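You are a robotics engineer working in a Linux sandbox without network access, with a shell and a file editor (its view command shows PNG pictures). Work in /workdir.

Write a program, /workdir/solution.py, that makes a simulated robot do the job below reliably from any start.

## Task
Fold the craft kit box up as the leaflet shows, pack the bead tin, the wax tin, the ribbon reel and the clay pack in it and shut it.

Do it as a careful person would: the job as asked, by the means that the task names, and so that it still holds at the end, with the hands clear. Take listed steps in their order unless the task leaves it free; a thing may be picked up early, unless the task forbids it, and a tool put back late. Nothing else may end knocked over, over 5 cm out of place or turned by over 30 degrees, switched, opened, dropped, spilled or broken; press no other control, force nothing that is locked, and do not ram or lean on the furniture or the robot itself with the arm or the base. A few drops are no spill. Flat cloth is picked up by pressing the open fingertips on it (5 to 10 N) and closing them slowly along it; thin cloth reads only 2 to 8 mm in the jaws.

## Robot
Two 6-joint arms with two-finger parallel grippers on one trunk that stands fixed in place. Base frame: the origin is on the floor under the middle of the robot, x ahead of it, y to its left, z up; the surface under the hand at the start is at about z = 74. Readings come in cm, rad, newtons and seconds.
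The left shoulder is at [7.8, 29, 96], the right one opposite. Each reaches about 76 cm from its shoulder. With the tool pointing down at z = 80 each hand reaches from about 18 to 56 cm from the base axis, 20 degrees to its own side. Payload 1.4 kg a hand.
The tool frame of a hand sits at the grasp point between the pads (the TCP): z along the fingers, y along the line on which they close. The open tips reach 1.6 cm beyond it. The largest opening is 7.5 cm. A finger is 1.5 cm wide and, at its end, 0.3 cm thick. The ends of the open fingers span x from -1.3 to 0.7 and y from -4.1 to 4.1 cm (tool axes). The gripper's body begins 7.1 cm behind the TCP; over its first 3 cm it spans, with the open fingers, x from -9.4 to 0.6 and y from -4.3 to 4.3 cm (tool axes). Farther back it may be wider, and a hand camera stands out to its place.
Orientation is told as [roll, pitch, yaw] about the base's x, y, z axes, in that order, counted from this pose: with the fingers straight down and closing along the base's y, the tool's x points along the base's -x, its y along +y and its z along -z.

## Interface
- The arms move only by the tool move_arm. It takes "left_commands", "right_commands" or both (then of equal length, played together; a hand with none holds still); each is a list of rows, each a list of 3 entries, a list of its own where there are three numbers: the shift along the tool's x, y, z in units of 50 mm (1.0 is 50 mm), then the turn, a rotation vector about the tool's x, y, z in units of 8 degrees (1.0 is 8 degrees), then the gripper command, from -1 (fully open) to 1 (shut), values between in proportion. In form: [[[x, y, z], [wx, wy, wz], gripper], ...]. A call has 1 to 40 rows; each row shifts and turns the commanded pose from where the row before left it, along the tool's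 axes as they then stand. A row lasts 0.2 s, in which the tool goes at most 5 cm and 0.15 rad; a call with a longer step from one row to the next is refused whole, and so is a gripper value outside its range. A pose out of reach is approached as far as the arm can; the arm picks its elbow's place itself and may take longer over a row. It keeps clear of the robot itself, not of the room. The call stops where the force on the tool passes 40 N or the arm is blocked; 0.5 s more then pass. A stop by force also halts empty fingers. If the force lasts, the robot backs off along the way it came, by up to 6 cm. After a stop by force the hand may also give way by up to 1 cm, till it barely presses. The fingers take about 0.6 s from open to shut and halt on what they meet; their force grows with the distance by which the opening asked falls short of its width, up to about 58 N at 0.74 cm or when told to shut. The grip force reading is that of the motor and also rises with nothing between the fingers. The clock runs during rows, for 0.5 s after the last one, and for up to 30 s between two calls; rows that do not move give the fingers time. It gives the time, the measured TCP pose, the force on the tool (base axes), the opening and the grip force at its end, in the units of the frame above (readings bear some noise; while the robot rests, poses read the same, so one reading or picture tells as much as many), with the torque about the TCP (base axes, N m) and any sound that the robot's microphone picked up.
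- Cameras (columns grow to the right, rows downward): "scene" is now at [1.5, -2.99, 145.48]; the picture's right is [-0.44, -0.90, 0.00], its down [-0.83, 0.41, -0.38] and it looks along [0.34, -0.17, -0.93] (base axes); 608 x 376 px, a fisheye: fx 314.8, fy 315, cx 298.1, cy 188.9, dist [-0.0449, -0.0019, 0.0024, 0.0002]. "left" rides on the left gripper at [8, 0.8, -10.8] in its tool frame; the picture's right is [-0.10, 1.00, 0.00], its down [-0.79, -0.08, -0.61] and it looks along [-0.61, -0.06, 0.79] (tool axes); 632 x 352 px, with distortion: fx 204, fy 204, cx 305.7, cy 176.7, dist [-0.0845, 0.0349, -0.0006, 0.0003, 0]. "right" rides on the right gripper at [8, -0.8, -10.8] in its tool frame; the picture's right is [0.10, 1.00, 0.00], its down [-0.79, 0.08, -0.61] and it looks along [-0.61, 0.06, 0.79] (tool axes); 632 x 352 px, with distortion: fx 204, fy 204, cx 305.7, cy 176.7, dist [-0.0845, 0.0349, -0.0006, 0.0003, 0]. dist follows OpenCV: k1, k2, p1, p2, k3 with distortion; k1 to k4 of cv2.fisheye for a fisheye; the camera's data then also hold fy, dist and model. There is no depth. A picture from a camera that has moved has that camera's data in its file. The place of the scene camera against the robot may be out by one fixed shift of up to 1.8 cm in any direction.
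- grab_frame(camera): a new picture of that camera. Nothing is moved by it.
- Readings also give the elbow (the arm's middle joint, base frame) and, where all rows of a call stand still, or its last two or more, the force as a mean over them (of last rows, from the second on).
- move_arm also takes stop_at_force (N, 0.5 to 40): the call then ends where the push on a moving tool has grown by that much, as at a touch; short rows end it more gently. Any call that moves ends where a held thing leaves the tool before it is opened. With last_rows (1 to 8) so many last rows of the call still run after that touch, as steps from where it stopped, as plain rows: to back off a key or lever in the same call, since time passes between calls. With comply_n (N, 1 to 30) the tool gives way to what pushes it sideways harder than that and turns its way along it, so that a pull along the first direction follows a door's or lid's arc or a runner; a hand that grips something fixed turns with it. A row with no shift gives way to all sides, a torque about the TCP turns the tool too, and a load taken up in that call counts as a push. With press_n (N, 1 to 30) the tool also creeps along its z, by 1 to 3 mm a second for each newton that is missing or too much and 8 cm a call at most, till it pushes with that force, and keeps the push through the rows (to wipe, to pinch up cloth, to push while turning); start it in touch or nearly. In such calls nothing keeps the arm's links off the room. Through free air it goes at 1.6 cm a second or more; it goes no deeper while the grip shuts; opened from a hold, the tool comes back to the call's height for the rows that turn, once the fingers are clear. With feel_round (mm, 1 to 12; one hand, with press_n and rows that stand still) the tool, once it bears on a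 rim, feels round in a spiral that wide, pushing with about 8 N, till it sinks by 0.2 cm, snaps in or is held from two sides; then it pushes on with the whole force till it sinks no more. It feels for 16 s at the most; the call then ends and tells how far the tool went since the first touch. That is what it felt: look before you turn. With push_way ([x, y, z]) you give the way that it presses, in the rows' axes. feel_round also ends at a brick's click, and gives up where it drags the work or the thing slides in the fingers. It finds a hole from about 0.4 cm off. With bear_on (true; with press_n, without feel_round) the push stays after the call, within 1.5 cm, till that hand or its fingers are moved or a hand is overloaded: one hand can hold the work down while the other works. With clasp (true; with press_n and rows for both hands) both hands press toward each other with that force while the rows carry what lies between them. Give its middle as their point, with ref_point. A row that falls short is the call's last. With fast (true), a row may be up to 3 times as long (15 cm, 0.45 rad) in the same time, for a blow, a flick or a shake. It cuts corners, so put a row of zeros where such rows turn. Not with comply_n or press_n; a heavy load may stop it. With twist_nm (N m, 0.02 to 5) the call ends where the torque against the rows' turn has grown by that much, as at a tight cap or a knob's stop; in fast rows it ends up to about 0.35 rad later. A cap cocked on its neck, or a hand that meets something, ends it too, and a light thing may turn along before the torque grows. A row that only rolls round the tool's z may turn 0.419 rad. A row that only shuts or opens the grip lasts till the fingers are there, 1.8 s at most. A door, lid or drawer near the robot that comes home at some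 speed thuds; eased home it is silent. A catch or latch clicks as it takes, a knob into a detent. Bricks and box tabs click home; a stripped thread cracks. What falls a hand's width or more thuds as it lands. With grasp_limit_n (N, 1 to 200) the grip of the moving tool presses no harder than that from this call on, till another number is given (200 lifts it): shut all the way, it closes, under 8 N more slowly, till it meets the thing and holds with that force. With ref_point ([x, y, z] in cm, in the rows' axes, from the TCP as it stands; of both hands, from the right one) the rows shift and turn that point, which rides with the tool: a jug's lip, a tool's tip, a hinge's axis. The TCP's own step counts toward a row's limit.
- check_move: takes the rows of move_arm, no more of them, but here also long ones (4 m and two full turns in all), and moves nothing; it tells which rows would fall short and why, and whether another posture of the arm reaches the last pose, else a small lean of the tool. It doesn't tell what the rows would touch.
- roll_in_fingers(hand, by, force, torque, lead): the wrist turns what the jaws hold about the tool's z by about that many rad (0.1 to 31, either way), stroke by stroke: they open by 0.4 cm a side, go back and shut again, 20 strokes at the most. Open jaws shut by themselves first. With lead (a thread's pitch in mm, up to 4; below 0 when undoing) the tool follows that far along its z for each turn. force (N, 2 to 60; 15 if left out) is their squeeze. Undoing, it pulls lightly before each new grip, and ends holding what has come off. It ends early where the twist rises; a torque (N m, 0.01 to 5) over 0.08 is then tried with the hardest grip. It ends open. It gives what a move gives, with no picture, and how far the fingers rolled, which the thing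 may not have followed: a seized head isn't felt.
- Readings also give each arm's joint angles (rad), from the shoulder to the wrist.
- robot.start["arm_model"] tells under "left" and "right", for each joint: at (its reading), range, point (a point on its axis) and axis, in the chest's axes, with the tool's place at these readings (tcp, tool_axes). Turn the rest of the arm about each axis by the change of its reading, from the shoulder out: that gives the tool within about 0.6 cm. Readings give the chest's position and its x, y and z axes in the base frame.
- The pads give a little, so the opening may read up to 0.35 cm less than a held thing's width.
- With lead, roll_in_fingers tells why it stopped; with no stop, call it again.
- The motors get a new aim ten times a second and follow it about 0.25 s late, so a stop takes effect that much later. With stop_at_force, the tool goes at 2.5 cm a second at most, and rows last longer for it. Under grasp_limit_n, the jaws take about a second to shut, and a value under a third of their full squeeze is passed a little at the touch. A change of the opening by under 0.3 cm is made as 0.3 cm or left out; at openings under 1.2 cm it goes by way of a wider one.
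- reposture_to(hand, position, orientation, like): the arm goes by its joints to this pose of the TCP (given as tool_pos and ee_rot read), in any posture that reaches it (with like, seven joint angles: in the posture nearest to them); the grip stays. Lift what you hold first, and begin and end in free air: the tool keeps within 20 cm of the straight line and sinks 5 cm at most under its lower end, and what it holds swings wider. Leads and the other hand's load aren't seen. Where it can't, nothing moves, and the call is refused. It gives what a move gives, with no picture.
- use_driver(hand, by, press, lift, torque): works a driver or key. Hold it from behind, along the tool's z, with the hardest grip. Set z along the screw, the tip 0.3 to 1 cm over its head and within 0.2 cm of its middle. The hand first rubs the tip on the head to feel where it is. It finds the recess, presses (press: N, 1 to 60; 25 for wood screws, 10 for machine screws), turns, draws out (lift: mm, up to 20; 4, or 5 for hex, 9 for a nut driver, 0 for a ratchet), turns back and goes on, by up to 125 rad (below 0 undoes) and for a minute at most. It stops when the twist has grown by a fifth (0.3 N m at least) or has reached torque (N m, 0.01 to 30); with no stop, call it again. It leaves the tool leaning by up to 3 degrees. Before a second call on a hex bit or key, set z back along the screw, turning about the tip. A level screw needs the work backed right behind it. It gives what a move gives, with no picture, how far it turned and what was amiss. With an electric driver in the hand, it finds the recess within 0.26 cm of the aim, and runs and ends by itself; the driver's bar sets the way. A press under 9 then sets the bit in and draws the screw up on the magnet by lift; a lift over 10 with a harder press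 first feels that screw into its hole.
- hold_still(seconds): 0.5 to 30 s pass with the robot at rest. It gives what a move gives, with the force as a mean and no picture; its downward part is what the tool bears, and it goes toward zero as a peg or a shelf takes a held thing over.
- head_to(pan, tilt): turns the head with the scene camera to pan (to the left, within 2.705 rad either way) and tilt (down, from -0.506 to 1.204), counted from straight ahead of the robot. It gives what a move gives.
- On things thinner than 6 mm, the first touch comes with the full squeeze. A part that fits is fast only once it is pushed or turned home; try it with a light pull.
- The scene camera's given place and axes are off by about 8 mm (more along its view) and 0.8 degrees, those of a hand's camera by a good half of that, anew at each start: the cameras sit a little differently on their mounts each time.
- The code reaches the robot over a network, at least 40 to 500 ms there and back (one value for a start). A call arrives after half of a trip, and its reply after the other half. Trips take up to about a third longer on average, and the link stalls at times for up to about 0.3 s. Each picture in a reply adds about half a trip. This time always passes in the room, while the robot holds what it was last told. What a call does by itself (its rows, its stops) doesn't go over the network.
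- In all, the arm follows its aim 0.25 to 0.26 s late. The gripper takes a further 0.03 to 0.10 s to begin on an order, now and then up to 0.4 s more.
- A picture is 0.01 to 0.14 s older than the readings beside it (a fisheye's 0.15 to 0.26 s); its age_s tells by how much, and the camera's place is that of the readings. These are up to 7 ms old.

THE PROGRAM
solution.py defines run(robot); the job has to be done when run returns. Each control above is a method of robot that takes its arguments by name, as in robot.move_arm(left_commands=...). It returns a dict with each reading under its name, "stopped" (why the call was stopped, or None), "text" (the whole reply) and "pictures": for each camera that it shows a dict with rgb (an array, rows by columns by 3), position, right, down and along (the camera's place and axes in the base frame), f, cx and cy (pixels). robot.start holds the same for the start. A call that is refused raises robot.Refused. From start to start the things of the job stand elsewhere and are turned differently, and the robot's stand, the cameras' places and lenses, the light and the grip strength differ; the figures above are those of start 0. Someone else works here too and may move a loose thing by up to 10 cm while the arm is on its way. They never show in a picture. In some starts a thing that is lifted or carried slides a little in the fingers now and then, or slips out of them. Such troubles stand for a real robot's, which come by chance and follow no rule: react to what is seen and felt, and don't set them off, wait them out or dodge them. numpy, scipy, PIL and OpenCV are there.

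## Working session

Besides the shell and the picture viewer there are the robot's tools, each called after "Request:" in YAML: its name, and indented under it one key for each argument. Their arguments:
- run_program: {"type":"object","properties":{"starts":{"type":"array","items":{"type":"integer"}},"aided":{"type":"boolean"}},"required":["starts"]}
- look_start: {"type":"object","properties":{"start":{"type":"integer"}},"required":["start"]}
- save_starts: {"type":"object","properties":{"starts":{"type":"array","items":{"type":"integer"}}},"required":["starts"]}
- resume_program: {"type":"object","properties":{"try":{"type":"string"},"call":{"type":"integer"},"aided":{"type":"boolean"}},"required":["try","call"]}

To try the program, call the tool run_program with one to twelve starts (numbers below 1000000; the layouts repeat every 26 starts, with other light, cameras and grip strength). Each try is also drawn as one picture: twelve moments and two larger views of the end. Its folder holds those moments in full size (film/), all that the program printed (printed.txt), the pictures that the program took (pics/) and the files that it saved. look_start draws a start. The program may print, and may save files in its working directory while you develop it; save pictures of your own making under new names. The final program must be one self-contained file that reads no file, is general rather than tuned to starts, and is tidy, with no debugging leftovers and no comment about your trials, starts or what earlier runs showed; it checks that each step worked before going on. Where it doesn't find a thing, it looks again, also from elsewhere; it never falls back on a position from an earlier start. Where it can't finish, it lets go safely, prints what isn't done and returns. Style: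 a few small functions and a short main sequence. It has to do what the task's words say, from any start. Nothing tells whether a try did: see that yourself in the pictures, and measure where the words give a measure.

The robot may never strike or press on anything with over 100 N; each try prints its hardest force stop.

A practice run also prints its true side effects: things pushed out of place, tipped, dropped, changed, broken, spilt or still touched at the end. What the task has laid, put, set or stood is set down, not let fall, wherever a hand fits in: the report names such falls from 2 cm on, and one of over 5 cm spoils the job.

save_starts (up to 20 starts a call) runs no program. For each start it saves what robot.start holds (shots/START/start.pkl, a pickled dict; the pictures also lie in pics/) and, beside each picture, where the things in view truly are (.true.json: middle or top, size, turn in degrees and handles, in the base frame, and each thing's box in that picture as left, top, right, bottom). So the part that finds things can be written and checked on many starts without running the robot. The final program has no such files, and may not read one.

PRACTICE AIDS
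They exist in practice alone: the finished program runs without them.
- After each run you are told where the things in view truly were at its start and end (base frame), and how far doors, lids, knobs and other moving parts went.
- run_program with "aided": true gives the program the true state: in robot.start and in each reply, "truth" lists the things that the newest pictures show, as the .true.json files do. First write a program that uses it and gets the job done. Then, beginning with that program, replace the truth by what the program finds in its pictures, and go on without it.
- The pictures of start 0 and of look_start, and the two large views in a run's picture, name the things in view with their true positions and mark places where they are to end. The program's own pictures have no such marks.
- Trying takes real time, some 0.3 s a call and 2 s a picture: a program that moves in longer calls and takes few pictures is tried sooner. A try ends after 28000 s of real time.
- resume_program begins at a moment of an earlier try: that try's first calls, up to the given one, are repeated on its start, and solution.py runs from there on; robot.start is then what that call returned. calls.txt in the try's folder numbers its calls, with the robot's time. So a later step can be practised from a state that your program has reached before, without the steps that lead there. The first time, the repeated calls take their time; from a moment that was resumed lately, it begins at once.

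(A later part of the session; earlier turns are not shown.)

Request:
run_program:
  starts: [47,5019,5024,5026,5030,5000,5039,5006,5012,5018,5015,5027]
  aided: true

```text
start 47: the program ran to its end; ended at 1474 s after 590 calls; force stops 0; side effects: none; picture: runs/069_start47/film.png
truly, at the start (base frame, cm): craft kit box middle [42.5, 20.7, 74.1], turned -52.0 degrees; bead tin middle [57.6, 2.5, 75.3], turned -137.0 degrees; craft kit box inside top [42.6, 20.8, 74.3], turned -52.0 degrees; wax tin middle [50.5, -4.0, 75.3], turned -137.0 degrees; ribbon reel middle [64.0, -4.6, 75.3], turned -137.0 degrees; clay pack middle [57.0, -11.1, 75.3], turned -137.0 degrees; craft kit box front wall middle [34.6, 14.4, 74.1], turned to -0.0 degrees (shut 90.0, open 0.0); craft kit box left side middle [35.7, 29.4, 74.1], turned to 0.0 degrees (shut 90.0, open 0.0); craft kit box wall top middle [32.4, 12.8, 74.1], turned to -0.0 degrees (shut 90.0, open 0.0); craft kit box left front ear middle [27.6, 23.0, 74.1], turned to -0.0 degrees (shut 90.0, open 0.0); craft kit box inner wall middle [30.3, 11.1, 74.1], turned to 0.0 degrees (shut 90.0, open 0.0); craft kit box back wall middle [50.4, 26.9, 74.1], turned to -0.0 degrees (shut 90.0, open 0.0); craft kit box right side middle [49.3, 12.0, 74.1], turned to 0.0 degrees (shut 90.0, open 0.0); craft kit box right front ear middle [41.3, 5.7, 74.1], turned to -0.0 degrees (shut 90.0, open 0.0); craft kit box left back ear middle [43.6, 35.5, 74.1], turned to 0.0 degrees (shut 90.0, open 0.0); craft kit box right back ear middle [57.2, 18.2, 74.1], turned to 0.0 degrees (shut 90.0, open 0.0)
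truly, at the end (base frame, cm): craft kit box middle [37.3, 7.4, 74.1], turned -14.0 degrees; craft kit box inside top [37.4, 7.6, 74.3], turned -14.0 degrees; craft kit box back wall middle [39.2, 14.9, 76.6], turned to 87.6 degrees (shut 90.0, open 0.0); craft kit box left lid wing middle [29.5, 9.8, 76.8], turned to 91.0 degrees (shut 90.0, open 0.0); craft kit box left side middle [28.9, 9.5, 76.6], turned to 89.7 degrees (shut 90.0, open 0.0); craft kit box lid middle [37.5, 8.1, 78.6], turned to 95.1 degrees (shut 90.0, open 0.0); craft kit box wall top middle [35.5, 0.3, 79.0], turned to 87.7 degrees (shut 90.0, open 0.0); craft kit box lid flap middle [35.7, 1.1, 76.3], turned to 84.6 degrees (shut 90.0, open 0.0); craft kit box inner wall middle [35.6, 0.6, 76.6], turned to 91.5 degrees (shut 90.0, open 0.0); craft kit box right side middle [45.7, 5.3, 76.6], turned to 89.7 degrees (shut 90.0, open 0.0); craft kit box front wall middle [35.5, -0.1, 76.6], turned to 89.4 degrees (shut 90.0, open 0.0); box folding leaflet middle [22.7, 60.9, 87.3], turned -47.0 degrees; supplies tray middle [57.2, -5.3, 74.5], turned -136.0 degrees
truly, parts that move: craft kit box front wall turns from 90 (shut) to 0 (open) degrees: -0 at the start, -0.2 to 90.7 on the way, 89.4 at the end; craft kit box left side turns from 90 (shut) to 0 (open) degrees: 0 at the start, 0 to 147.7 on the way, 89.7 at the end; craft kit box wall top turns from 90 (shut) to 0 (open) degrees: -0 at the start, -0 to 97.1 on the way, 87.7 at the end; craft kit box left front ear turns from 90 (shut) to 0 (open) degrees: -0 at the start, -25 to 155.7 on the way, 89.6 at the end; craft kit box inner wall turns from 90 (shut) to 0 (open) degrees: 0 at the start, 0 to 103.6 on the way, 91.5 at the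 end; craft kit box back wall turns from 90 (shut) to 0 (open) degrees: -0 at the start, -1 to 90.5 on the way, 87.6 at the end; craft kit box right side turns from 90 (shut) to 0 (open) degrees: 0 at the start, 0 to 146.4 on the way, 89.7 at the end; craft kit box right front ear turns from 90 (shut) to 0 (open) degrees: -0 at the start, -21.4 to 165.8 on the way, 89.6 at the end

start 5019: the program ran to its end; ended at 1273 s after 593 calls; force stops 0; side effects: none; picture: runs/069_start5019/film.png
truly, at the start (base frame, cm): craft kit box middle [33.3, 11.1, 74.1], turned -47.0 degrees; bead tin middle [58.0, -7.2, 75.3], turned 36.0 degrees; craft kit box inside top [33.4, 11.2, 74.3], turned -47.0 degrees; wax tin middle [65.7, -1.6, 75.3], turned 36.0 degrees; ribbon reel middle [52.3, 0.5, 75.3], turned 36.0 degrees; clay pack middle [60.0, 6.2, 75.3], turned 36.0 degrees; craft kit box right front ear middle [33.3, -4.0, 74.1], turned to -0.0 degrees (shut 90.0, open 0.0); craft kit box inner wall middle [21.9, 0.5, 74.1], turned to -0.0 degrees (shut 90.0, open 0.0); craft kit box wall top middle [23.9, 2.4, 74.1], turned to -0.0 degrees (shut 90.0, open 0.0); craft kit box front wall middle [25.9, 4.2, 74.1], turned to -0.0 degrees (shut 90.0, open 0.0); craft kit box right side middle [40.8, 3.0, 74.1], turned to 0.0 degrees (shut 90.0, open 0.0); craft kit box left side middle [25.7, 19.2, 74.1], turned to 0.0 degrees (shut 90.0, open 0.0); craft kit box left back ear middle [33.1, 26.0, 74.1], turned to 0.0 degrees (shut 90.0, open 0.0); craft kit box left front ear middle [18.2, 12.2, 74.1], turned to -0.0 degrees (shut 90.0, open 0.0); craft kit box back wall middle [40.6, 18.0, 74.1], turned to -0.0 degrees (shut 90.0, open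 0.0); craft kit box right back ear middle [48.1, 9.8, 74.1], turned to 0.0 degrees (shut 90.0, open 0.0)
truly, at the end (base frame, cm): craft kit box middle [37.4, 12.3, 74.1], turned 167.0 degrees; craft kit box wall top middle [39.1, 19.5, 79.0], turned to 86.7 degrees (shut 90.0, open 0.0); craft kit box right lid wing middle [29.3, 13.8, 77.0], turned to 90.6 degrees (shut 90.0, open 0.0); craft kit box right side middle [28.9, 14.3, 76.6], turned to 89.7 degrees (shut 90.0, open 0.0); craft kit box front wall middle [39.1, 19.8, 76.6], turned to 89.4 degrees (shut 90.0, open 0.0); craft kit box lid flap middle [38.9, 18.7, 76.8], turned to 86.4 degrees (shut 90.0, open 0.0); craft kit box inner wall middle [39.0, 19.1, 76.6], turned to 92.4 degrees (shut 90.0, open 0.0); craft kit box lid middle [37.2, 11.6, 78.9], turned to 93.2 degrees (shut 90.0, open 0.0); craft kit box right back ear middle [29.9, 6.5, 76.6], turned to 89.4 degrees (shut 90.0, open 0.0); craft kit box back wall middle [35.6, 4.8, 76.6], turned to 87.4 degrees (shut 90.0, open 0.0); craft kit box left side middle [45.8, 10.4, 76.6], turned to 89.7 degrees (shut 90.0, open 0.0); box folding leaflet middle [19.6, 59.1, 87.3], turned -47.0 degrees
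truly, parts that move: craft kit box right front ear turns from 90 (shut) to 0 (open) degrees: -0 at the start, -16.8 to 162.6 on the way, 89.6 at the end; craft kit box inner wall turns from 90 (shut) to 0 (open) degrees: -0 at the start, -0 to 104.3 on the way, 92.4 at the end; craft kit box wall top turns from 90 (shut) to 0 (open) degrees: -0 at the start, -0 to 95.9 on the way, 86.7 at the end; craft kit box front wall turns from 90 (shut) to 0 (open) degrees: -0 at the start, -0.1 to 91.1 on the way, 89.4 at the end; craft kit box right side turns from 90 (shut) to 0 (open) degrees: 0 at the start, 0 to 142.9 on the way, 89.7 at the end; craft kit box left side turns from 90 (shut) to 0 (open) degrees: 0 at the start, 0 to 149.4 on the way, 89.7 at the end; craft kit box left back ear turns from 90 (shut) to 0 (open) degrees: 0 at the start, -33.3 to 166.8 on the way, 89.8 at the end; craft kit box left front ear turns from 90 (shut) to 0 (open) degrees: -0 at the start, -33.3 to 158 on the way, 89.6 at the end

start 5024: the program ran to its end; ended at 1088 s after 482 calls; force stops 0; side effects: kit tray was pushed out of place; picture: runs/069_start5024/film.png
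truly, at the start (base frame, cm): craft kit box middle [33.9, 18.7, 74.1], turned -37.0 degrees; bead tin middle [55.2, 1.4, 75.3], turned -63.0 degrees; craft kit box inside top [34.0, 18.8, 74.3], turned -37.0 degrees; wax tin middle [59.6, -7.1, 75.3], turned -63.0 degrees; ribbon reel middle [63.7, 5.8, 75.3], turned -63.0 degrees; clay pack middle [68.1, -2.7, 75.3], turned -63.0 degrees; craft kit box back wall middle [40.0, 26.7, 74.1], turned to -0.0 degrees (shut 90.0, open 0.0); craft kit box left side middle [25.1, 25.4, 74.1], turned to 0.0 degrees (shut 90.0, open 0.0); craft kit box front wall middle [27.8, 10.6, 74.1], turned to -0.0 degrees (shut 90.0, open 0.0); craft kit box right side middle [42.7, 11.9, 74.1], turned to 0.0 degrees (shut 90.0, open 0.0); craft kit box left back ear middle [31.2, 33.3, 74.1], turned to 0.0 degrees (shut 90.0, open 0.0); craft kit box wall top middle [26.1, 8.5, 74.1], turned to -0.0 degrees (shut 90.0, open 0.0); craft kit box right back ear middle [48.8, 19.9, 74.1], turned to 0.0 degrees (shut 90.0, open 0.0); craft kit box left front ear middle [18.9, 17.2, 74.1], turned to -0.0 degrees (shut 90.0, open 0.0); craft kit box right front ear middle [36.5, 3.8, 74.1], turned to -0.0 degrees (shut 90.0, open 0.0); craft kit box inner wall middle [24.5, 6.3, 74.1], turned to -0.0 degrees (shut 90.0, open 0.0)
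truly, at the end (base frame, cm): craft kit box middle [59.2, 33.6, 74.1], turned 119.0 degrees; craft kit box inside top [59.0, 33.5, 74.3], turned 119.0 degrees; wax tin middle [62.5, -0.7, 75.3], turned -90.0 degrees; ribbon reel middle [72.1, 8.9, 75.3], turned -90.0 degrees; clay pack middle [72.1, -0.7, 75.3], turned -90.0 degrees; supplies tray middle [67.4, 4.1, 74.5], turned -91.0 degrees; craft kit box left lid wing middle [46.8, 17.6, 80.2], turned to 96.2 degrees (shut 90.0, open 0.0); craft kit box left back ear middle [55.5, 24.7, 76.6], turned to 86.7 degrees (shut 90.0, open 0.0); craft kit box left side middle [63.4, 26.0, 76.6], turned to 89.1 degrees (shut 90.0, open 0.0); craft kit box lid middle [42.7, 24.5, 78.4], turned to -0.9 degrees (shut 90.0, open 0.0); craft kit box lid flap middle [35.6, 20.6, 82.2], turned to 24.4 degrees (shut 90.0, open 0.0); craft kit box back wall middle [50.5, 28.8, 75.0], turned to 21.2 degrees (shut 90.0, open 0.0); craft kit box right back ear middle [49.7, 35.2, 76.6], turned to 86.8 degrees (shut 90.0, open 0.0); craft kit box right lid wing middle [38.7, 32.3, 80.1], turned to 71.5 degrees (shut 90.0, open 0.0); craft kit box wall top middle [65.6, 37.2, 79.0], turned to 80.9 degrees (shut 90.0, open 0.0); craft kit box inner wall middle [65.2, 37.0, 76.7], turned to 98.2 degrees (shut 90.0, open 0.0)
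truly, parts that move: craft kit box back wall turns from 90 (shut) to 0 (open) degrees: -0 at the start, -0.4 to 25.6 on the way, 21.2 at the end; craft kit box left side turns from 90 (shut) to 0 (open) degrees: 0 at the start, 0 to 144.6 on the way, 89.1 at the end; craft kit box front wall turns from 90 (shut) to 0 (open) degrees: -0 at the start, -0.2 to 90.7 on the way, 89.5 at the end; craft kit box right side turns from 90 (shut) to 0 (open) degrees: 0 at the start, 0 to 141.8 on the way, 88.7 at the end; craft kit box left back ear turns from 90 (shut) to 0 (open) degrees: 0 at the start, -19.3 to 166.3 on the way, 86.7 at the end; craft kit box wall top turns from 90 (shut) to 0 (open) degrees: -0 at the start, -0 to 92.6 on the way, 80.9 at the end; craft kit box right back ear turns from 90 (shut) to 0 (open) degrees: 0 at the start, -13.3 to 167.6 on the way, 86.8 at the end; craft kit box left front ear turns from 90 (shut) to 0 (open) degrees: -0 at the start, -19.3 to 160.1 on the way, 89.6 at the end

start 5026: the program ran to its end; ended at 1505 s after 667 calls; force stops 1, the hardest at 40 N; side effects: none; picture: runs/069_start5026/film.png
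truly, at the start (base frame, cm): craft kit box middle [45.1, 17.8, 74.1], turned -127.0 degrees; bead tin middle [60.9, -18.7, 75.3], turned 142.0 degrees; craft kit box inside top [45.2, 17.7, 74.3], turned -127.0 degrees; wax tin middle [53.3, -12.9, 75.3], turned 142.0 degrees; ribbon reel middle [55.1, -26.3, 75.3], turned 142.0 degrees; clay pack middle [47.5, -20.5, 75.3], turned 142.0 degrees; craft kit box right front ear middle [30.3, 15.0, 74.1], turned to -0.0 degrees (shut 90.0, open 0.0); craft kit box right side middle [38.5, 8.9, 74.1], turned to 0.0 degrees (shut 90.0, open 0.0); craft kit box front wall middle [37.0, 23.8, 74.1], turned to -0.0 degrees (shut 90.0, open 0.0); craft kit box wall top middle [34.8, 25.4, 74.1], turned to -0.0 degrees (shut 90.0, open 0.0); craft kit box right back ear middle [46.6, 3.0, 74.1], turned to 0.0 degrees (shut 90.0, open 0.0); craft kit box inner wall middle [32.6, 27.0, 74.1], turned to 0.0 degrees (shut 90.0, open 0.0); craft kit box back wall middle [53.2, 11.8, 74.1], turned to -0.0 degrees (shut 90.0, open 0.0); supplies tray middle [54.2, -19.6, 74.5], turned 142.0 degrees; craft kit box left front ear middle [43.5, 32.8, 74.1], turned to -0.0 degrees (shut 90.0, open 0.0); craft kit box left side middle [51.7, 26.7, 74.1], turned to 0.0 degrees (shut 90.0, open 0.0)
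truly, at the end (base frame, cm): craft kit box back wall middle [37.1, 14.9, 76.6], turned to 87.6 degrees (shut 90.0, open 0.0); craft kit box left back ear middle [31.9, 12.0, 76.6], turned to 89.4 degrees (shut 90.0, open 0.0); craft kit box lid middle [40.1, 8.5, 78.6], turned to 95.1 degrees (shut 90.0, open 0.0); craft kit box left lid wing middle [32.9, 4.9, 76.8], turned to 94.4 degrees (shut 90.0, open 0.0); craft kit box left side middle [32.6, 4.2, 76.6], turned to 89.7 degrees (shut 90.0, open 0.0); craft kit box right side middle [48.3, 11.5, 76.6], turned to 89.7 degrees (shut 90.0, open 0.0); craft kit box wall top middle [43.5, 1.2, 79.0], turned to 85.1 degrees (shut 90.0, open 0.0); supplies tray middle [54.2, -19.6, 74.5], turned 142.0 degrees; craft kit box lid flap middle [43.2, 2.0, 76.3], turned to 84.6 degrees (shut 90.0, open 0.0); craft kit box inner wall middle [43.4, 1.6, 76.6], turned to 94.0 degrees (shut 90.0, open 0.0); craft kit box front wall middle [43.7, 0.9, 76.6], turned to 89.4 degrees (shut 90.0, open 0.0)
truly, parts that move: craft kit box right front ear turns from 90 (shut) to 0 (open) degrees: -0 at the start, -14.2 to 166.4 on the way, 89.6 at the end; craft kit box right side turns from 90 (shut) to 0 (open) degrees: 0 at the start, 0 to 142.1 on the way, 89.7 at the end; craft kit box front wall turns from 90 (shut) to 0 (open) degrees: -0 at the start, -0 to 91.6 on the way, 89.4 at the end; craft kit box wall top turns from 90 (shut) to 0 (open) degrees: -0 at the start, -0 to 149.2 on the way, 85.1 at the end; craft kit box right back ear turns from 90 (shut) to 0 (open) degrees: 0 at the start, -14.2 to 160 on the way, 90 at the end; craft kit box inner wall turns from 90 (shut) to 0 (open) degrees: 0 at the start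, -1 to 105.7 on the way, 94 at the end; craft kit box back wall turns from 90 (shut) to 0 (open) degrees: -0 at the start, -0.4 to 90.5 on the way, 87.6 at the end; craft kit box left front ear turns from 90 (shut) to 0 (open) degrees: -0 at the start, -28.2 to 163.2 on the way, 89.6 at the end

start 5030: the program ran to its end; ended at 1543 s after 728 calls; force stops 0; side effects: none; picture: runs/069_start5030/film.png
truly, at the start (base frame, cm): craft kit box middle [42.0, 11.6, 74.1], turned -82.0 degrees; bead tin middle [27.8, -20.9, 75.3], turned -38.0 degrees; craft kit box inside top [42.2, 11.6, 74.3], turned -82.0 degrees; wax tin middle [35.4, -26.7, 75.3], turned -38.0 degrees; ribbon reel middle [33.7, -13.3, 75.3], turned -38.0 degrees; clay pack middle [41.3, -19.1, 75.3], turned -38.0 degrees; supplies tray middle [34.5, -20.0, 74.5], turned -38.0 degrees; craft kit box inner wall middle [26.7, 9.3, 74.1], turned to 0.0 degrees (shut 90.0, open 0.0); craft kit box wall top middle [29.4, 9.7, 74.1], turned to -0.0 degrees (shut 90.0, open 0.0); craft kit box front wall middle [32.1, 10.1, 74.1], turned to -0.0 degrees (shut 90.0, open 0.0); craft kit box right front ear middle [33.5, -0.9, 74.1], turned to -0.0 degrees (shut 90.0, open 0.0); craft kit box left front ear middle [30.3, 21.0, 74.1], turned to -0.0 degrees (shut 90.0, open 0.0); craft kit box right side middle [43.7, 0.6, 74.1], turned to 0.0 degrees (shut 90.0, open 0.0); craft kit box left side middle [40.4, 22.5, 74.1], turned to 0.0 degrees (shut 90.0, open 0.0); craft kit box back wall middle [52.0, 13.1, 74.1], turned to -0.0 degrees (shut 90.0, open 0.0); craft kit box right back ear middle [53.6, 2.1, 74.1], turned to 0.0 degrees (shut 90.0, open 0.0)
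truly, at the end (base frame, cm): craft kit box middle [37.6, 9.2, 74.1], turned -169.0 degrees; craft kit box wall top middle [36.2, 16.4, 79.0], turned to 81.9 degrees (shut 90.0, open 0.0); craft kit box front wall middle [36.1, 16.8, 76.6], turned to 89.5 degrees (shut 90.0, open 0.0); craft kit box lid flap middle [36.3, 15.6, 77.1], turned to 87.3 degrees (shut 90.0, open 0.0); craft kit box inner wall middle [36.2, 16.1, 76.7], turned to 97.2 degrees (shut 90.0, open 0.0); supplies tray middle [34.7, -20.2, 74.5], turned -38.0 degrees; craft kit box lid middle [37.7, 8.5, 79.0], turned to 92.3 degrees (shut 90.0, open 0.0); craft kit box right lid wing middle [29.7, 7.3, 77.2], turned to 92.8 degrees (shut 90.0, open 0.0); craft kit box right side middle [29.1, 7.5, 76.6], turned to 89.5 degrees (shut 90.0, open 0.0); craft kit box left side middle [46.1, 10.9, 76.6], turned to 89.5 degrees (shut 90.0, open 0.0); craft kit box right back ear middle [33.2, 0.8, 76.6], turned to 89.4 degrees (shut 90.0, open 0.0); craft kit box back wall middle [39.1, 1.6, 76.6], turned to 87.3 degrees (shut 90.0, open 0.0); box folding leaflet middle [56.2, 52.2, 87.3], turned -106.0 degrees
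truly, parts that move: craft kit box inner wall turns from 90 (shut) to 0 (open) degrees: 0 at the start, 0 to 114.2 on the way, 97.2 at the end; craft kit box wall top turns from 90 (shut) to 0 (open) degrees: -0 at the start, -0 to 95.2 on the way, 81.9 at the end; craft kit box front wall turns from 90 (shut) to 0 (open) degrees: -0 at the start, -0.1 to 90.7 on the way, 89.5 at the end; craft kit box right front ear turns from 90 (shut) to 0 (open) degrees: -0 at the start, -17.5 to 160 on the way, 89.6 at the end; craft kit box left front ear turns from 90 (shut) to 0 (open) degrees: -0 at the start, -16.5 to 155.3 on the way, 89.6 at the end; craft kit box right side turns from 90 (shut) to 0 (open) degrees: 0 at the start, 0 to 144.6 on the way, 89.5 at the end; craft kit box left side turns from 90 (shut) to 0 (open) degrees: 0 at the start, 0 to 142.8 on the way, 89.5 at the end; craft kit box back wall turns from 90 (shut) to 0 (open) degrees: -0 at the start, -0.9 to 90.5 on the way, 87.3 at the end

start 5000: the program ran to its end; ended at 1270 s after 570 calls; force stops 0; side effects: none; picture: runs/069_start5000/film.png
truly, at the start (base frame, cm): craft kit box middle [45.1, 17.8, 74.1], turned -127.0 degrees; bead tin middle [60.9, -18.7, 75.3], turned 142.0 degrees; craft kit box inside top [45.2, 17.7, 74.3], turned -127.0 degrees; wax tin middle [53.3, -12.9, 75.3], turned 142.0 degrees; ribbon reel middle [55.1, -26.3, 75.3], turned 142.0 degrees; clay pack middle [47.5, -20.5, 75.3], turned 142.0 degrees; craft kit box right front ear middle [30.3, 15.0, 74.1], turned to -0.0 degrees (shut 90.0, open 0.0); craft kit box right side middle [38.5, 8.9, 74.1], turned to 0.0 degrees (shut 90.0, open 0.0); supplies tray middle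 [54.2, -19.6, 74.5], turned 142.0 degrees; craft kit box right back ear middle [46.6, 3.0, 74.1], turned to 0.0 degrees (shut 90.0, open 0.0); craft kit box front wall middle [37.0, 23.8, 74.1], turned to -0.0 degrees (shut 90.0, open 0.0); craft kit box wall top middle [34.8, 25.4, 74.1], turned to -0.0 degrees (shut 90.0, open 0.0); craft kit box inner wall middle [32.6, 27.0, 74.1], turned to 0.0 degrees (shut 90.0, open 0.0); craft kit box right lid wing middle [55.1, -2.1, 74.1], turned to 0.0 degrees (shut 90.0, open 0.0); craft kit box back wall middle [53.2, 11.8, 74.1], turned to -0.0 degrees (shut 90.0, open 0.0); craft kit box left front ear middle [43.5, 32.8, 74.1], turned to -0.0 degrees (shut 90.0, open 0.0)
truly, at the end (base frame, cm): craft kit box middle [42.5, 7.4, 74.1], turned 14.0 degrees; craft kit box inside top [42.5, 7.5, 74.3], turned 14.0 degrees; craft kit box left back ear middle [35.0, 13.1, 76.6], turned to 89.4 degrees (shut 90.0, open 0.0); craft kit box back wall middle [40.7, 14.9, 76.6], turned to 87.5 degrees (shut 90.0, open 0.0); craft kit box lid middle [42.4, 8.1, 78.8], turned to 94.0 degrees (shut 90.0, open 0.0); craft kit box left lid wing middle [34.5, 5.9, 76.9], turned to 91.4 degrees (shut 90.0, open 0.0); craft kit box left side middle [34.1, 5.3, 76.6], turned to 89.7 degrees (shut 90.0, open 0.0); supplies tray middle [54.2, -19.6, 74.5], turned 142.0 degrees; craft kit box right side middle [51.0, 9.4, 76.6], turned to 89.7 degrees (shut 90.0, open 0.0); craft kit box wall top middle [44.3, 0.2, 79.0], turned to 80.9 degrees (shut 90.0, open 0.0); craft kit box lid flap middle [44.1, 1.0, 76.6], turned to 85.7 degrees (shut 90.0, open 0.0); craft kit box front wall middle [44.3, -0.1, 76.6], turned to 89.5 degrees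 (shut 90.0, open 0.0); craft kit box inner wall middle [44.2, 0.6, 76.7], turned to 98.2 degrees (shut 90.0, open 0.0)
truly, parts that move: craft kit box right front ear turns from 90 (shut) to 0 (open) degrees: -0 at the start, -15.1 to 164.1 on the way, 89.6 at the end; craft kit box right side turns from 90 (shut) to 0 (open) degrees: 0 at the start, 0 to 143.2 on the way, 89.7 at the end; craft kit box right back ear turns from 90 (shut) to 0 (open) degrees: 0 at the start, -15.1 to 169.6 on the way, 90 at the end; craft kit box front wall turns from 90 (shut) to 0 (open) degrees: -0 at the start, -0.5 to 90.8 on the way, 89.5 at the end; craft kit box wall top turns from 90 (shut) to 0 (open) degrees: -0 at the start, -0 to 83 on the way, 80.9 at the end; craft kit box inner wall turns from 90 (shut) to 0 (open) degrees: 0 at the start, 0 to 107.8 on the way, 98.2 at the end; craft kit box right lid wing turns from 90 (shut) to 0 (open) degrees: 0 at the start, 0 to 162.2 on the way, 98.2 at the end; craft kit box back wall turns from 90 (shut) to 0 (open) degrees: -0 at the start, -0.9 to 90.5 on the way, 87.5 at the end

start 5039: the program ran to its end; ended at 1419 s after 663 calls; force stops 0; side effects: none; picture: runs/069_start5039/film.png
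truly, at the start (base frame, cm): craft kit box middle [42.5, 20.7, 74.1], turned -52.0 degrees; bead tin middle [57.6, 2.5, 75.3], turned -137.0 degrees; craft kit box inside top [42.6, 20.8, 74.3], turned -52.0 degrees; wax tin middle [50.5, -4.0, 75.3], turned -137.0 degrees; ribbon reel middle [64.0, -4.6, 75.3], turned -137.0 degrees; clay pack middle [57.0, -11.1, 75.3], turned -137.0 degrees; craft kit box front wall middle [34.6, 14.4, 74.1], turned to -0.0 degrees (shut 90.0, open 0.0); craft kit box wall top middle [32.4, 12.8, 74.1], turned to -0.0 degrees (shut 90.0, open 0.0); craft kit box inner wall middle [30.3, 11.1, 74.1], turned to 0.0 degrees (shut 90.0, open 0.0); craft kit box left front ear middle [27.6, 23.0, 74.1], turned to -0.0 degrees (shut 90.0, open 0.0); craft kit box left side middle [35.7, 29.4, 74.1], turned to 0.0 degrees (shut 90.0, open 0.0); craft kit box right front ear middle [41.3, 5.7, 74.1], turned to -0.0 degrees (shut 90.0, open 0.0); craft kit box right side middle [49.3, 12.0, 74.1], turned to 0.0 degrees (shut 90.0, open 0.0); craft kit box back wall middle [50.4, 26.9, 74.1], turned to -0.0 degrees (shut 90.0, open 0.0); craft kit box left back ear middle [43.6, 35.5, 74.1], turned to 0.0 degrees (shut 90.0, open 0.0); craft kit box right back ear middle [57.2, 18.2, 74.1], turned to 0.0 degrees (shut 90.0, open 0.0)
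truly, at the end (base frame, cm): craft kit box middle [34.5, 10.1, 74.1], turned -2.0 degrees; craft kit box inside top [34.5, 10.2, 74.3], turned -2.0 degrees; craft kit box left back ear middle [28.8, 17.6, 76.6], turned to 89.4 degrees (shut 90.0, open 0.0); craft kit box back wall middle [34.8, 17.8, 76.6], turned to 87.4 degrees (shut 90.0, open 0.0); craft kit box lid middle [34.5, 10.8, 78.8], turned to 93.5 degrees (shut 90.0, open 0.0); craft kit box left lid wing middle [26.5, 10.8, 77.0], turned to 96.4 degrees (shut 90.0, open 0.0); craft kit box left side middle [25.8, 10.4, 76.6], turned to 89.7 degrees (shut 90.0, open 0.0); craft kit box right side middle [43.1, 9.7, 76.6], turned to 89.7 degrees (shut 90.0, open 0.0); craft kit box wall top middle [34.2, 2.7, 79.0], turned to 87.9 degrees (shut 90.0, open 0.0); craft kit box lid flap middle [34.2, 3.6, 76.8], turned to 86.2 degrees (shut 90.0, open 0.0); craft kit box inner wall middle [34.2, 3.1, 76.6], turned to 91.3 degrees (shut 90.0, open 0.0); craft kit box front wall middle [34.2, 2.4, 76.6], turned to 89.4 degrees (shut 90.0, open 0.0); box folding leaflet middle [22.7, 60.9, 87.3], turned -47.0 degrees; supplies tray middle [57.3, -4.3, 74.5], turned -137.0 degrees
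truly, parts that move: craft kit box front wall turns from 90 (shut) to 0 (open) degrees: -0 at the start, -0 to 90.7 on the way, 89.4 at the end; craft kit box wall top turns from 90 (shut) to 0 (open) degrees: -0 at the start, -0 to 93.5 on the way, 87.9 at the end; craft kit box inner wall turns from 90 (shut) to 0 (open) degrees: 0 at the start, 0 to 117.4 on the way, 91.3 at the end; craft kit box left front ear turns from 90 (shut) to 0 (open) degrees: -0 at the start, -23.3 to 157.9 on the way, 89.6 at the end; craft kit box left side turns from 90 (shut) to 0 (open) degrees: 0 at the start, 0 to 147 on the way, 89.7 at the end; craft kit box right front ear turns from 90 (shut) to 0 (open) degrees: -0 at the start, -16.1 to 156.4 on the way, 89.6 at the end; craft kit box right side turns from 90 (shut) to 0 (open) degrees: 0 at the start, 0 to 142.7 on the way, 89.7 at the end; craft kit box back wall turns from 90 (shut) to 0 (open) degrees: -0 at the start, -0.9 to 90.5 on the way, 87.4 at the end

start 5006: the program ran to its end; ended at 1267 s after 553 calls; force stops 0; side effects: none; picture: runs/069_start5006/film.png
truly, at the start (base frame, cm): craft kit box middle [34.9, 7.7, 74.1], turned -21.0 degrees; bead tin middle [60.6, 5.2, 75.3], turned -122.0 degrees; craft kit box inside top [34.9, 7.8, 74.3], turned -21.0 degrees; wax tin middle [55.5, -2.9, 75.3], turned -122.0 degrees; ribbon reel middle [68.7, 0.1, 75.3], turned -122.0 degrees; clay pack middle [63.6, -8.0, 75.3], turned -122.0 degrees; craft kit box inner wall middle [29.4, -6.8, 74.1], turned to -0.0 degrees (shut 90.0, open 0.0); craft kit box wall top middle [30.3, -4.3, 74.1], turned to -0.0 degrees (shut 90.0, open 0.0); craft kit box front wall middle [31.3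, -1.8, 74.1], turned to -0.0 degrees (shut 90.0, open 0.0); craft kit box right front ear middle [41.6, -5.8, 74.1], turned to -0.0 degrees (shut 90.0, open 0.0); craft kit box left side middle [24.5, 11.6, 74.1], turned to 0.0 degrees (shut 90.0, open 0.0); craft kit box left front ear middle [20.9, 2.0, 74.1], turned to -0.0 degrees (shut 90.0, open 0.0); craft kit box left back ear middle [28.1, 20.9, 74.1], turned to 0.0 degrees (shut 90.0, open 0.0); craft kit box right side middle [45.2, 3.8, 74.1], turned to 0.0 degrees (shut 90.0, open 0.0); craft kit box back wall middle [38.4, 17.1, 74.1], turned to -0.0 degrees (shut 90.0, open 0.0); craft kit box left lid wing middle [32.5, 29.9, 74.1], turned to 0.0 degrees (shut 90.0, open 0.0)
truly, at the end (base frame, cm): craft kit box middle [32.4, 8.8, 74.1], turned -11.0 degrees; craft kit box inside top [32.4, 8.9, 74.3], turned -11.0 degrees; craft kit box back wall middle [33.9, 16.4, 76.6], turned to 87.5 degrees (shut 90.0, open 0.0); craft kit box lid middle [32.5, 9.5, 78.6], turned to 95.1 degrees (shut 90.0, open 0.0); craft kit box left lid wing middle [24.6, 10.8, 76.8], turned to 95.2 degrees (shut 90.0, open 0.0); craft kit box left side middle [24.0, 10.4, 76.6], turned to 91.1 degrees (shut 90.0, open 0.0); craft kit box right side middle [40.9, 7.2, 76.6], turned to 89.8 degrees (shut 90.0, open 0.0); craft kit box wall top middle [31.0, 1.6, 79.0], turned to 88.7 degrees (shut 90.0, open 0.0); craft kit box lid flap middle [31.2, 2.4, 76.3], turned to 84.6 degrees (shut 90.0, open 0.0); craft kit box inner wall middle [31.1, 1.9, 76.6], turned to 90.4 degrees (shut 90.0, open 0.0); craft kit box front wall middle [31.0, 1.2, 76.6], turned to 89.4 degrees (shut 90.0, open 0.0); box folding leaflet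 middle [15.2, 59.5, 87.3], turned -42.0 degrees
truly, parts that move: craft kit box inner wall turns from 90 (shut) to 0 (open) degrees: -0 at the start, -0 to 107.6 on the way, 90.4 at the end; craft kit box wall top turns from 90 (shut) to 0 (open) degrees: -0 at the start, -0 to 96.5 on the way, 88.7 at the end; craft kit box front wall turns from 90 (shut) to 0 (open) degrees: -0 at the start, -0 to 90.7 on the way, 89.4 at the end; craft kit box right front ear turns from 90 (shut) to 0 (open) degrees: -0 at the start, -18.9 to 162.5 on the way, 89.6 at the end; craft kit box left side turns from 90 (shut) to 0 (open) degrees: 0 at the start, 0 to 139.7 on the way, 91.1 at the end; craft kit box left front ear turns from 90 (shut) to 0 (open) degrees: -0 at the start, -9.6 to 170.2 on the way, 89.6 at the end; craft kit box left back ear turns from 90 (shut) to 0 (open) degrees: 0 at the start, -9.5 to 171.4 on the way, 89.5 at the end; craft kit box right side turns from 90 (shut) to 0 (open) degrees: 0 at the start, 0 to 144.7 on the way, 89.8 at the end

start 5012: the program ran to its end; ended at 1346 s after 571 calls; force stops 0; side effects: none; picture: runs/069_start5012/film.png
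truly, at the start (base frame, cm): craft kit box middle [39.7, 16.0, 74.1], turned -31.0 degrees; bead tin middle [58.8, -4.1, 75.3], turned -17.0 degrees; craft kit box inside top [39.7, 16.2, 74.3], turned -31.0 degrees; wax tin middle [68.0, -6.9, 75.3], turned -17.0 degrees; ribbon reel middle [61.6, 5.1, 75.3], turned -17.0 degrees; clay pack middle [70.8, 2.2, 75.3], turned -17.0 degrees; craft kit box left side middle [30.1, 21.7, 74.1], turned to 0.0 degrees (shut 90.0, open 0.0); craft kit box front wall middle [34.5, 7.4, 74.1], turned to -0.0 degrees (shut 90.0, open 0.0); craft kit box left front ear middle [24.9, 12.9, 74.1], turned to -0.0 degrees (shut 90.0, open 0.0); craft kit box back wall middle [44.8, 24.7, 74.1], turned to -0.0 degrees (shut 90.0, open 0.0); craft kit box wall top middle [33.1, 5.0, 74.1], turned to -0.0 degrees (shut 90.0, open 0.0); craft kit box left back ear middle [35.3, 30.3, 74.1], turned to 0.0 degrees (shut 90.0, open 0.0); craft kit box inner wall middle [31.7, 2.7, 74.1], turned to 0.0 degrees (shut 90.0, open 0.0); craft kit box right side middle [49.2, 10.3, 74.1], turned to 0.0 degrees (shut 90.0, open 0.0); craft kit box right front ear middle [43.9, 1.6, 74.1], turned to -0.0 degrees (shut 90.0, open 0.0); craft kit box right back ear middle [54.3, 19.0, 74.1], turned to 0.0 degrees (shut 90.0, open 0.0)
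truly, at the end (base frame, cm): craft kit box middle [39.3, 11.1, 74.1], turned 171.0 degrees; craft kit box wall top middle [40.4, 18.3, 79.0], turned to 89.4 degrees (shut 90.0, open 0.0); craft kit box front wall middle [40.5, 18.6, 76.6], turned to 89.4 degrees (shut 90.0, open 0.0); craft kit box inner wall middle [40.4, 17.9, 76.6], turned to 89.8 degrees (shut 90.0, open 0.0); craft kit box right side middle [30.7, 12.4, 76.6], turned to 89.7 degrees (shut 90.0, open 0.0); craft kit box lid flap middle [40.3, 17.5, 76.6], turned to 85.7 degrees (shut 90.0, open 0.0); craft kit box right lid wing middle [31.3, 11.8, 76.9], turned to 96.9 degrees (shut 90.0, open 0.0); craft kit box lid middle [39.2, 10.4, 78.8], turned to 94.0 degrees (shut 90.0, open 0.0); craft kit box right back ear middle [32.3, 4.7, 76.6], turned to 89.4 degrees (shut 90.0, open 0.0); box folding leaflet middle [19.3, 57.7, 87.3], turned -59.0 degrees; craft kit box back wall middle [38.1, 3.4, 76.6], turned to 87.5 degrees (shut 90.0, open 0.0); craft kit box left side middle [47.9, 9.7, 76.6], turned to 89.7 degrees (shut 90.0, open 0.0)
truly, parts that move: craft kit box left side turns from 90 (shut) to 0 (open) degrees: 0 at the start, 0 to 148.2 on the way, 89.7 at the end; craft kit box front wall turns from 90 (shut) to 0 (open) degrees: -0 at the start, -0 to 90.7 on the way, 89.4 at the end; craft kit box left front ear turns from 90 (shut) to 0 (open) degrees: -0 at the start, -27.5 to 168.5 on the way, 89.6 at the end; craft kit box back wall turns from 90 (shut) to 0 (open) degrees: -0 at the start, -0.6 to 90.5 on the way, 87.5 at the end; craft kit box wall top turns from 90 (shut) to 0 (open) degrees: -0 at the start, -0 to 97 on the way, 89.4 at the end; craft kit box left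 back ear turns from 90 (shut) to 0 (open) degrees: 0 at the start, -27.8 to 170 on the way, 89.9 at the end; craft kit box inner wall turns from 90 (shut) to 0 (open) degrees: 0 at the start, 0 to 103.5 on the way, 89.8 at the end; craft kit box right side turns from 90 (shut) to 0 (open) degrees: 0 at the start, 0 to 143.9 on the way, 89.7 at the end

start 5018: the program ran to its end; ended at 1153 s after 518 calls; force stops 0; side effects: none; picture: runs/069_start5018/film.png
truly, at the start (base frame, cm): craft kit box middle [37.7, 16.9, 74.1], turned -98.0 degrees; bead tin middle [58.1, -12.1, 75.3], turned 171.0 degrees; craft kit box inside top [37.9, 16.8, 74.3], turned -98.0 degrees; wax tin middle [48.6, -10.6, 75.3], turned 171.0 degrees; ribbon reel middle [56.5, -21.6, 75.3], turned 171.0 degrees; clay pack middle [47.1, -20.0, 75.3], turned 171.0 degrees; craft kit box right front ear middle [26.0, 7.3, 74.1], turned to -0.0 degrees (shut 90.0, open 0.0); craft kit box right side middle [36.2, 5.9, 74.1], turned to 0.0 degrees (shut 90.0, open 0.0); craft kit box front wall middle [27.7, 18.3, 74.1], turned to -0.0 degrees (shut 90.0, open 0.0); craft kit box wall top middle [25.0, 18.6, 74.1], turned to -0.0 degrees (shut 90.0, open 0.0); craft kit box inner wall middle [22.3, 19.0, 74.1], turned to -0.0 degrees (shut 90.0, open 0.0); craft kit box right back ear middle [46.1, 4.5, 74.1], turned to 0.0 degrees (shut 90.0, open 0.0); craft kit box back wall middle [47.7, 15.5, 74.1], turned to -0.0 degrees (shut 90.0, open 0.0); craft kit box left front ear middle [29.1, 29.2, 74.1], turned to -0.0 degrees (shut 90.0, open 0.0); craft kit box left side middle [39.2, 27.8, 74.1], turned to 0.0 degrees (shut 90.0, open 0.0); craft kit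 box left back ear middle [49.2, 26.4, 74.1], turned to 0.0 degrees (shut 90.0, open 0.0)
truly, at the end (base frame, cm): craft kit box middle [41.9, 6.5, 74.1], turned 25.0 degrees; craft kit box inside top [41.8, 6.7, 74.3], turned 25.0 degrees; craft kit box back wall middle [38.6, 13.6, 76.6], turned to 87.5 degrees (shut 90.0, open 0.0); craft kit box lid middle [41.6, 7.2, 78.8], turned to 94.0 degrees (shut 90.0, open 0.0); craft kit box left lid wing middle [34.2, 3.5, 76.9], turned to 87.8 degrees (shut 90.0, open 0.0); craft kit box left side middle [34.0, 2.9, 76.6], turned to 89.7 degrees (shut 90.0, open 0.0); craft kit box right side middle [49.8, 10.1, 76.6], turned to 89.7 degrees (shut 90.0, open 0.0); supplies tray middle [52.6, -16.1, 74.5], turned 171.0 degrees; craft kit box wall top middle [44.9, -0.2, 79.0], turned to 81.0 degrees (shut 90.0, open 0.0); craft kit box lid flap middle [44.6, 0.6, 76.6], turned to 85.7 degrees (shut 90.0, open 0.0); craft kit box inner wall middle [44.8, 0.2, 76.7], turned to 98.0 degrees (shut 90.0, open 0.0); craft kit box front wall middle [45.1, -0.5, 76.6], turned to 89.5 degrees (shut 90.0, open 0.0)
truly, parts that move: craft kit box right front ear turns from 90 (shut) to 0 (open) degrees: -0 at the start, -23.6 to 158.1 on the way, 89.6 at the end; craft kit box right side turns from 90 (shut) to 0 (open) degrees: 0 at the start, 0 to 147 on the way, 89.7 at the end; craft kit box front wall turns from 90 (shut) to 0 (open) degrees: -0 at the start, -0 to 90.7 on the way, 89.5 at the end; craft kit box wall top turns from 90 (shut) to 0 (open) degrees: -0 at the start, -0 to 95.3 on the way, 81 at the end; craft kit box inner wall turns from 90 (shut) to 0 (open) degrees: -0 at the start, -0 to 113.6 on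 the way, 98 at the end; craft kit box right back ear turns from 90 (shut) to 0 (open) degrees: 0 at the start, -23.8 to 166.5 on the way, 90 at the end; craft kit box back wall turns from 90 (shut) to 0 (open) degrees: -0 at the start, -0.9 to 90.5 on the way, 87.5 at the end; craft kit box left front ear turns from 90 (shut) to 0 (open) degrees: -0 at the start, -17.7 to 165.3 on the way, 89.6 at the end

start 5015: the program ran to its end; ended at 1433 s after 612 calls; force stops 0; side effects: none; picture: runs/069_start5015/film.png
truly, at the start (base frame, cm): craft kit box middle [31.6, 20.5, 74.1], turned -103.0 degrees; bead tin middle [32.0, -12.5, 75.3], turned -74.0 degrees; craft kit box inside top [31.8, 20.5, 74.3], turned -103.0 degrees; wax tin middle [34.6, -21.7, 75.3], turned -74.0 degrees; ribbon reel middle [41.2, -9.9, 75.3], turned -74.0 degrees; clay pack middle [43.8, -19.1, 75.3], turned -74.0 degrees; craft kit box back wall middle [41.4, 18.3, 74.1], turned to -0.0 degrees (shut 90.0, open 0.0); craft kit box right side middle [29.1, 9.7, 74.1], turned to 0.0 degrees (shut 90.0, open 0.0); craft kit box right back ear middle [38.9, 7.5, 74.1], turned to 0.0 degrees (shut 90.0, open 0.0); craft kit box left side middle [34.1, 31.3, 74.1], turned to 0.0 degrees (shut 90.0, open 0.0); craft kit box left back ear middle [43.8, 29.1, 74.1], turned to 0.0 degrees (shut 90.0, open 0.0); craft kit box front wall middle [21.8, 22.8, 74.1], turned to -0.0 degrees (shut 90.0, open 0.0); supplies tray middle [37.9, -15.8, 74.5], turned -74.0 degrees; craft kit box lid middle [50.7, 16.1, 74.1], turned to 0.0 degrees (shut 90.0, open 0.0); craft kit box right lid wing middle [48.8, 6.3, 74.1], turned to 0.0 degrees (shut 90.0, open 0.0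); craft kit box wall top middle [19.1, 23.4, 74.1], turned to -0.0 degrees (shut 90.0, open 0.0)
truly, at the end (base frame, cm): craft kit box middle [37.1, 10.1, 74.1], turned -170.0 degrees; craft kit box wall top middle [35.8, 17.3, 79.0], turned to 83.1 degrees (shut 90.0, open 0.0); craft kit box front wall middle [35.8, 17.6, 76.6], turned to 89.4 degrees (shut 90.0, open 0.0); craft kit box inner wall middle [35.9, 16.9, 76.7], turned to 96.0 degrees (shut 90.0, open 0.0); craft kit box lid flap middle [36.0, 16.5, 76.5], turned to 85.2 degrees (shut 90.0, open 0.0); craft kit box lid middle [37.3, 9.4, 78.7], turned to 94.5 degrees (shut 90.0, open 0.0); supplies tray middle [37.9, -15.9, 74.5], turned -75.0 degrees; craft kit box right lid wing middle [29.4, 8.2, 76.9], turned to 96.1 degrees (shut 90.0, open 0.0); craft kit box right side middle [28.6, 8.5, 76.6], turned to 89.7 degrees (shut 90.0, open 0.0); craft kit box left side middle [45.7, 11.7, 76.6], turned to 89.7 degrees (shut 90.0, open 0.0); craft kit box right back ear middle [32.6, 1.8, 76.6], turned to 89.4 degrees (shut 90.0, open 0.0); craft kit box back wall middle [38.5, 2.5, 76.6], turned to 87.5 degrees (shut 90.0, open 0.0); box folding leaflet middle [54.9, 56.1, 87.3], turned -95.0 degrees
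truly, parts that move: craft kit box back wall turns from 90 (shut) to 0 (open) degrees: -0 at the start, -0.5 to 90.5 on the way, 87.5 at the end; craft kit box right side turns from 90 (shut) to 0 (open) degrees: 0 at the start, 0 to 142.4 on the way, 89.7 at the end; craft kit box right back ear turns from 90 (shut) to 0 (open) degrees: 0 at the start, -14.7 to 164.4 on the way, 89.4 at the end; craft kit box left side turns from 90 (shut) to 0 (open) degrees: 0 at the start, 0 to 145.2 on the way, 89.7 at the end; craft kit box left back ear turns from 90 (shut) to 0 (open) degrees: 0 at the start, -19.1 to 169.8 on the way, 90 at the end; craft kit box front wall turns from 90 (shut) to 0 (open) degrees: -0 at the start, -0.3 to 90.8 on the way, 89.4 at the end; craft kit box lid turns from 90 (shut) to 0 (open) degrees: 0 at the start, -1.7 to 95.1 on the way, 94.5 at the end; craft kit box right lid wing turns from 90 (shut) to 0 (open) degrees: 0 at the start, 0 to 156.3 on the way, 96.1 at the end

start 5027: the program ran to its end; ended at 1471 s after 663 calls; force stops 0; side effects: none; picture: runs/069_start5027/film.png
truly, at the start (base frame, cm): craft kit box middle [35.2, 16.8, 74.1], turned -88.0 degrees; bead tin middle [40.4, -6.2, 75.3], turned -148.0 degrees; craft kit box inside top [35.4, 16.8, 74.3], turned -88.0 degrees; wax tin middle [32.3, -11.3, 75.3], turned -148.0 degrees; ribbon reel middle [45.5, -14.4, 75.3], turned -148.0 degrees; clay pack middle [37.3, -19.4, 75.3], turned -148.0 degrees; supplies tray middle [38.9, -12.8, 74.5], turned -148.0 degrees; craft kit box front wall middle [25.2, 16.4, 74.1], turned to -0.0 degrees (shut 90.0, open 0.0); craft kit box wall top middle [22.4, 16.3, 74.1], turned to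 -0.0 degrees (shut 90.0, open 0.0); craft kit box right front ear middle [25.4, 5.3, 74.1], turned to -0.0 degrees (shut 90.0, open 0.0); craft kit box right side middle [35.7, 5.7, 74.1], turned to 0.0 degrees (shut 90.0, open 0.0); craft kit box inner wall middle [19.7, 16.2, 74.1], turned to 0.0 degrees (shut 90.0, open 0.0); craft kit box left front ear middle [24.6, 27.4, 74.1], turned to -0.0 degrees (shut 90.0, open 0.0); craft kit box left side middle [34.8, 27.8, 74.1], turned to 0.0 degrees (shut 90.0, open 0.0); craft kit box back wall middle [45.3, 17.2, 74.1], turned to -0.0 degrees (shut 90.0, open 0.0); craft kit box right back ear middle [45.7, 6.1, 74.1], turned to 0.0 degrees (shut 90.0, open 0.0)
truly, at the end (base frame, cm): craft kit box inside top [30.6, 6.9, 74.3], turned 6.0 degrees; craft kit box back wall middle [29.9, 14.5, 76.6], turned to 87.4 degrees (shut 90.0, open 0.0); craft kit box lid middle [30.6, 7.5, 78.9], turned to 92.7 degrees (shut 90.0, open 0.0); supplies tray middle [38.8, -13.4, 74.5], turned -149.0 degrees; craft kit box left lid wing middle [22.6, 6.3, 77.1], turned to 95.4 degrees (shut 90.0, open 0.0); craft kit box left side middle [22.0, 5.9, 76.6], turned to 89.7 degrees (shut 90.0, open 0.0); craft kit box right side middle [39.3, 7.7, 76.6], turned to 89.7 degrees (shut 90.0, open 0.0); craft kit box wall top middle [31.4, -0.6, 79.0], turned to 80.7 degrees (shut 90.0, open 0.0); craft kit box front wall middle [31.5, -0.9, 76.6], turned to 89.5 degrees (shut 90.0, open 0.0); craft kit box inner wall middle [31.4, -0.2, 76.7], turned to 98.3 degrees (shut 90.0, open 0.0); craft kit box lid flap middle [31.3, 0.3, 77.0], turned to 87.0 degrees (shut 90.0, open 0.0)
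truly, parts that move: craft kit box front wall turns from 90 (shut) to 0 (open) degrees: -0 at the start, -0 to 91 on the way, 89.5 at the end; craft kit box wall top turns from 90 (shut) to 0 (open) degrees: -0 at the start, -0 to 87.2 on the way, 80.7 at the end; craft kit box right front ear turns from 90 (shut) to 0 (open) degrees: -0 at the start, -21.2 to 168.3 on the way, 89.6 at the end; craft kit box right side turns from 90 (shut) to 0 (open) degrees: 0 at the start, 0 to 144.6 on the way, 89.7 at the end; craft kit box inner wall turns from 90 (shut) to 0 (open) degrees: 0 at the start, 0 to 111.3 on the way, 98.3 at the end; craft kit box left front ear turns from 90 (shut) to 0 (open) degrees: -0 at the start, -19 to 160.1 on the way, 89.6 at the end; craft kit box left side turns from 90 (shut) to 0 (open) degrees: 0 at the start, 0 to 144 on the way, 89.7 at the end; craft kit box back wall turns from 90 (shut) to 0 (open) degrees: -0 at the start, -0.7 to 90.6 on the way, 87.4 at the end
```

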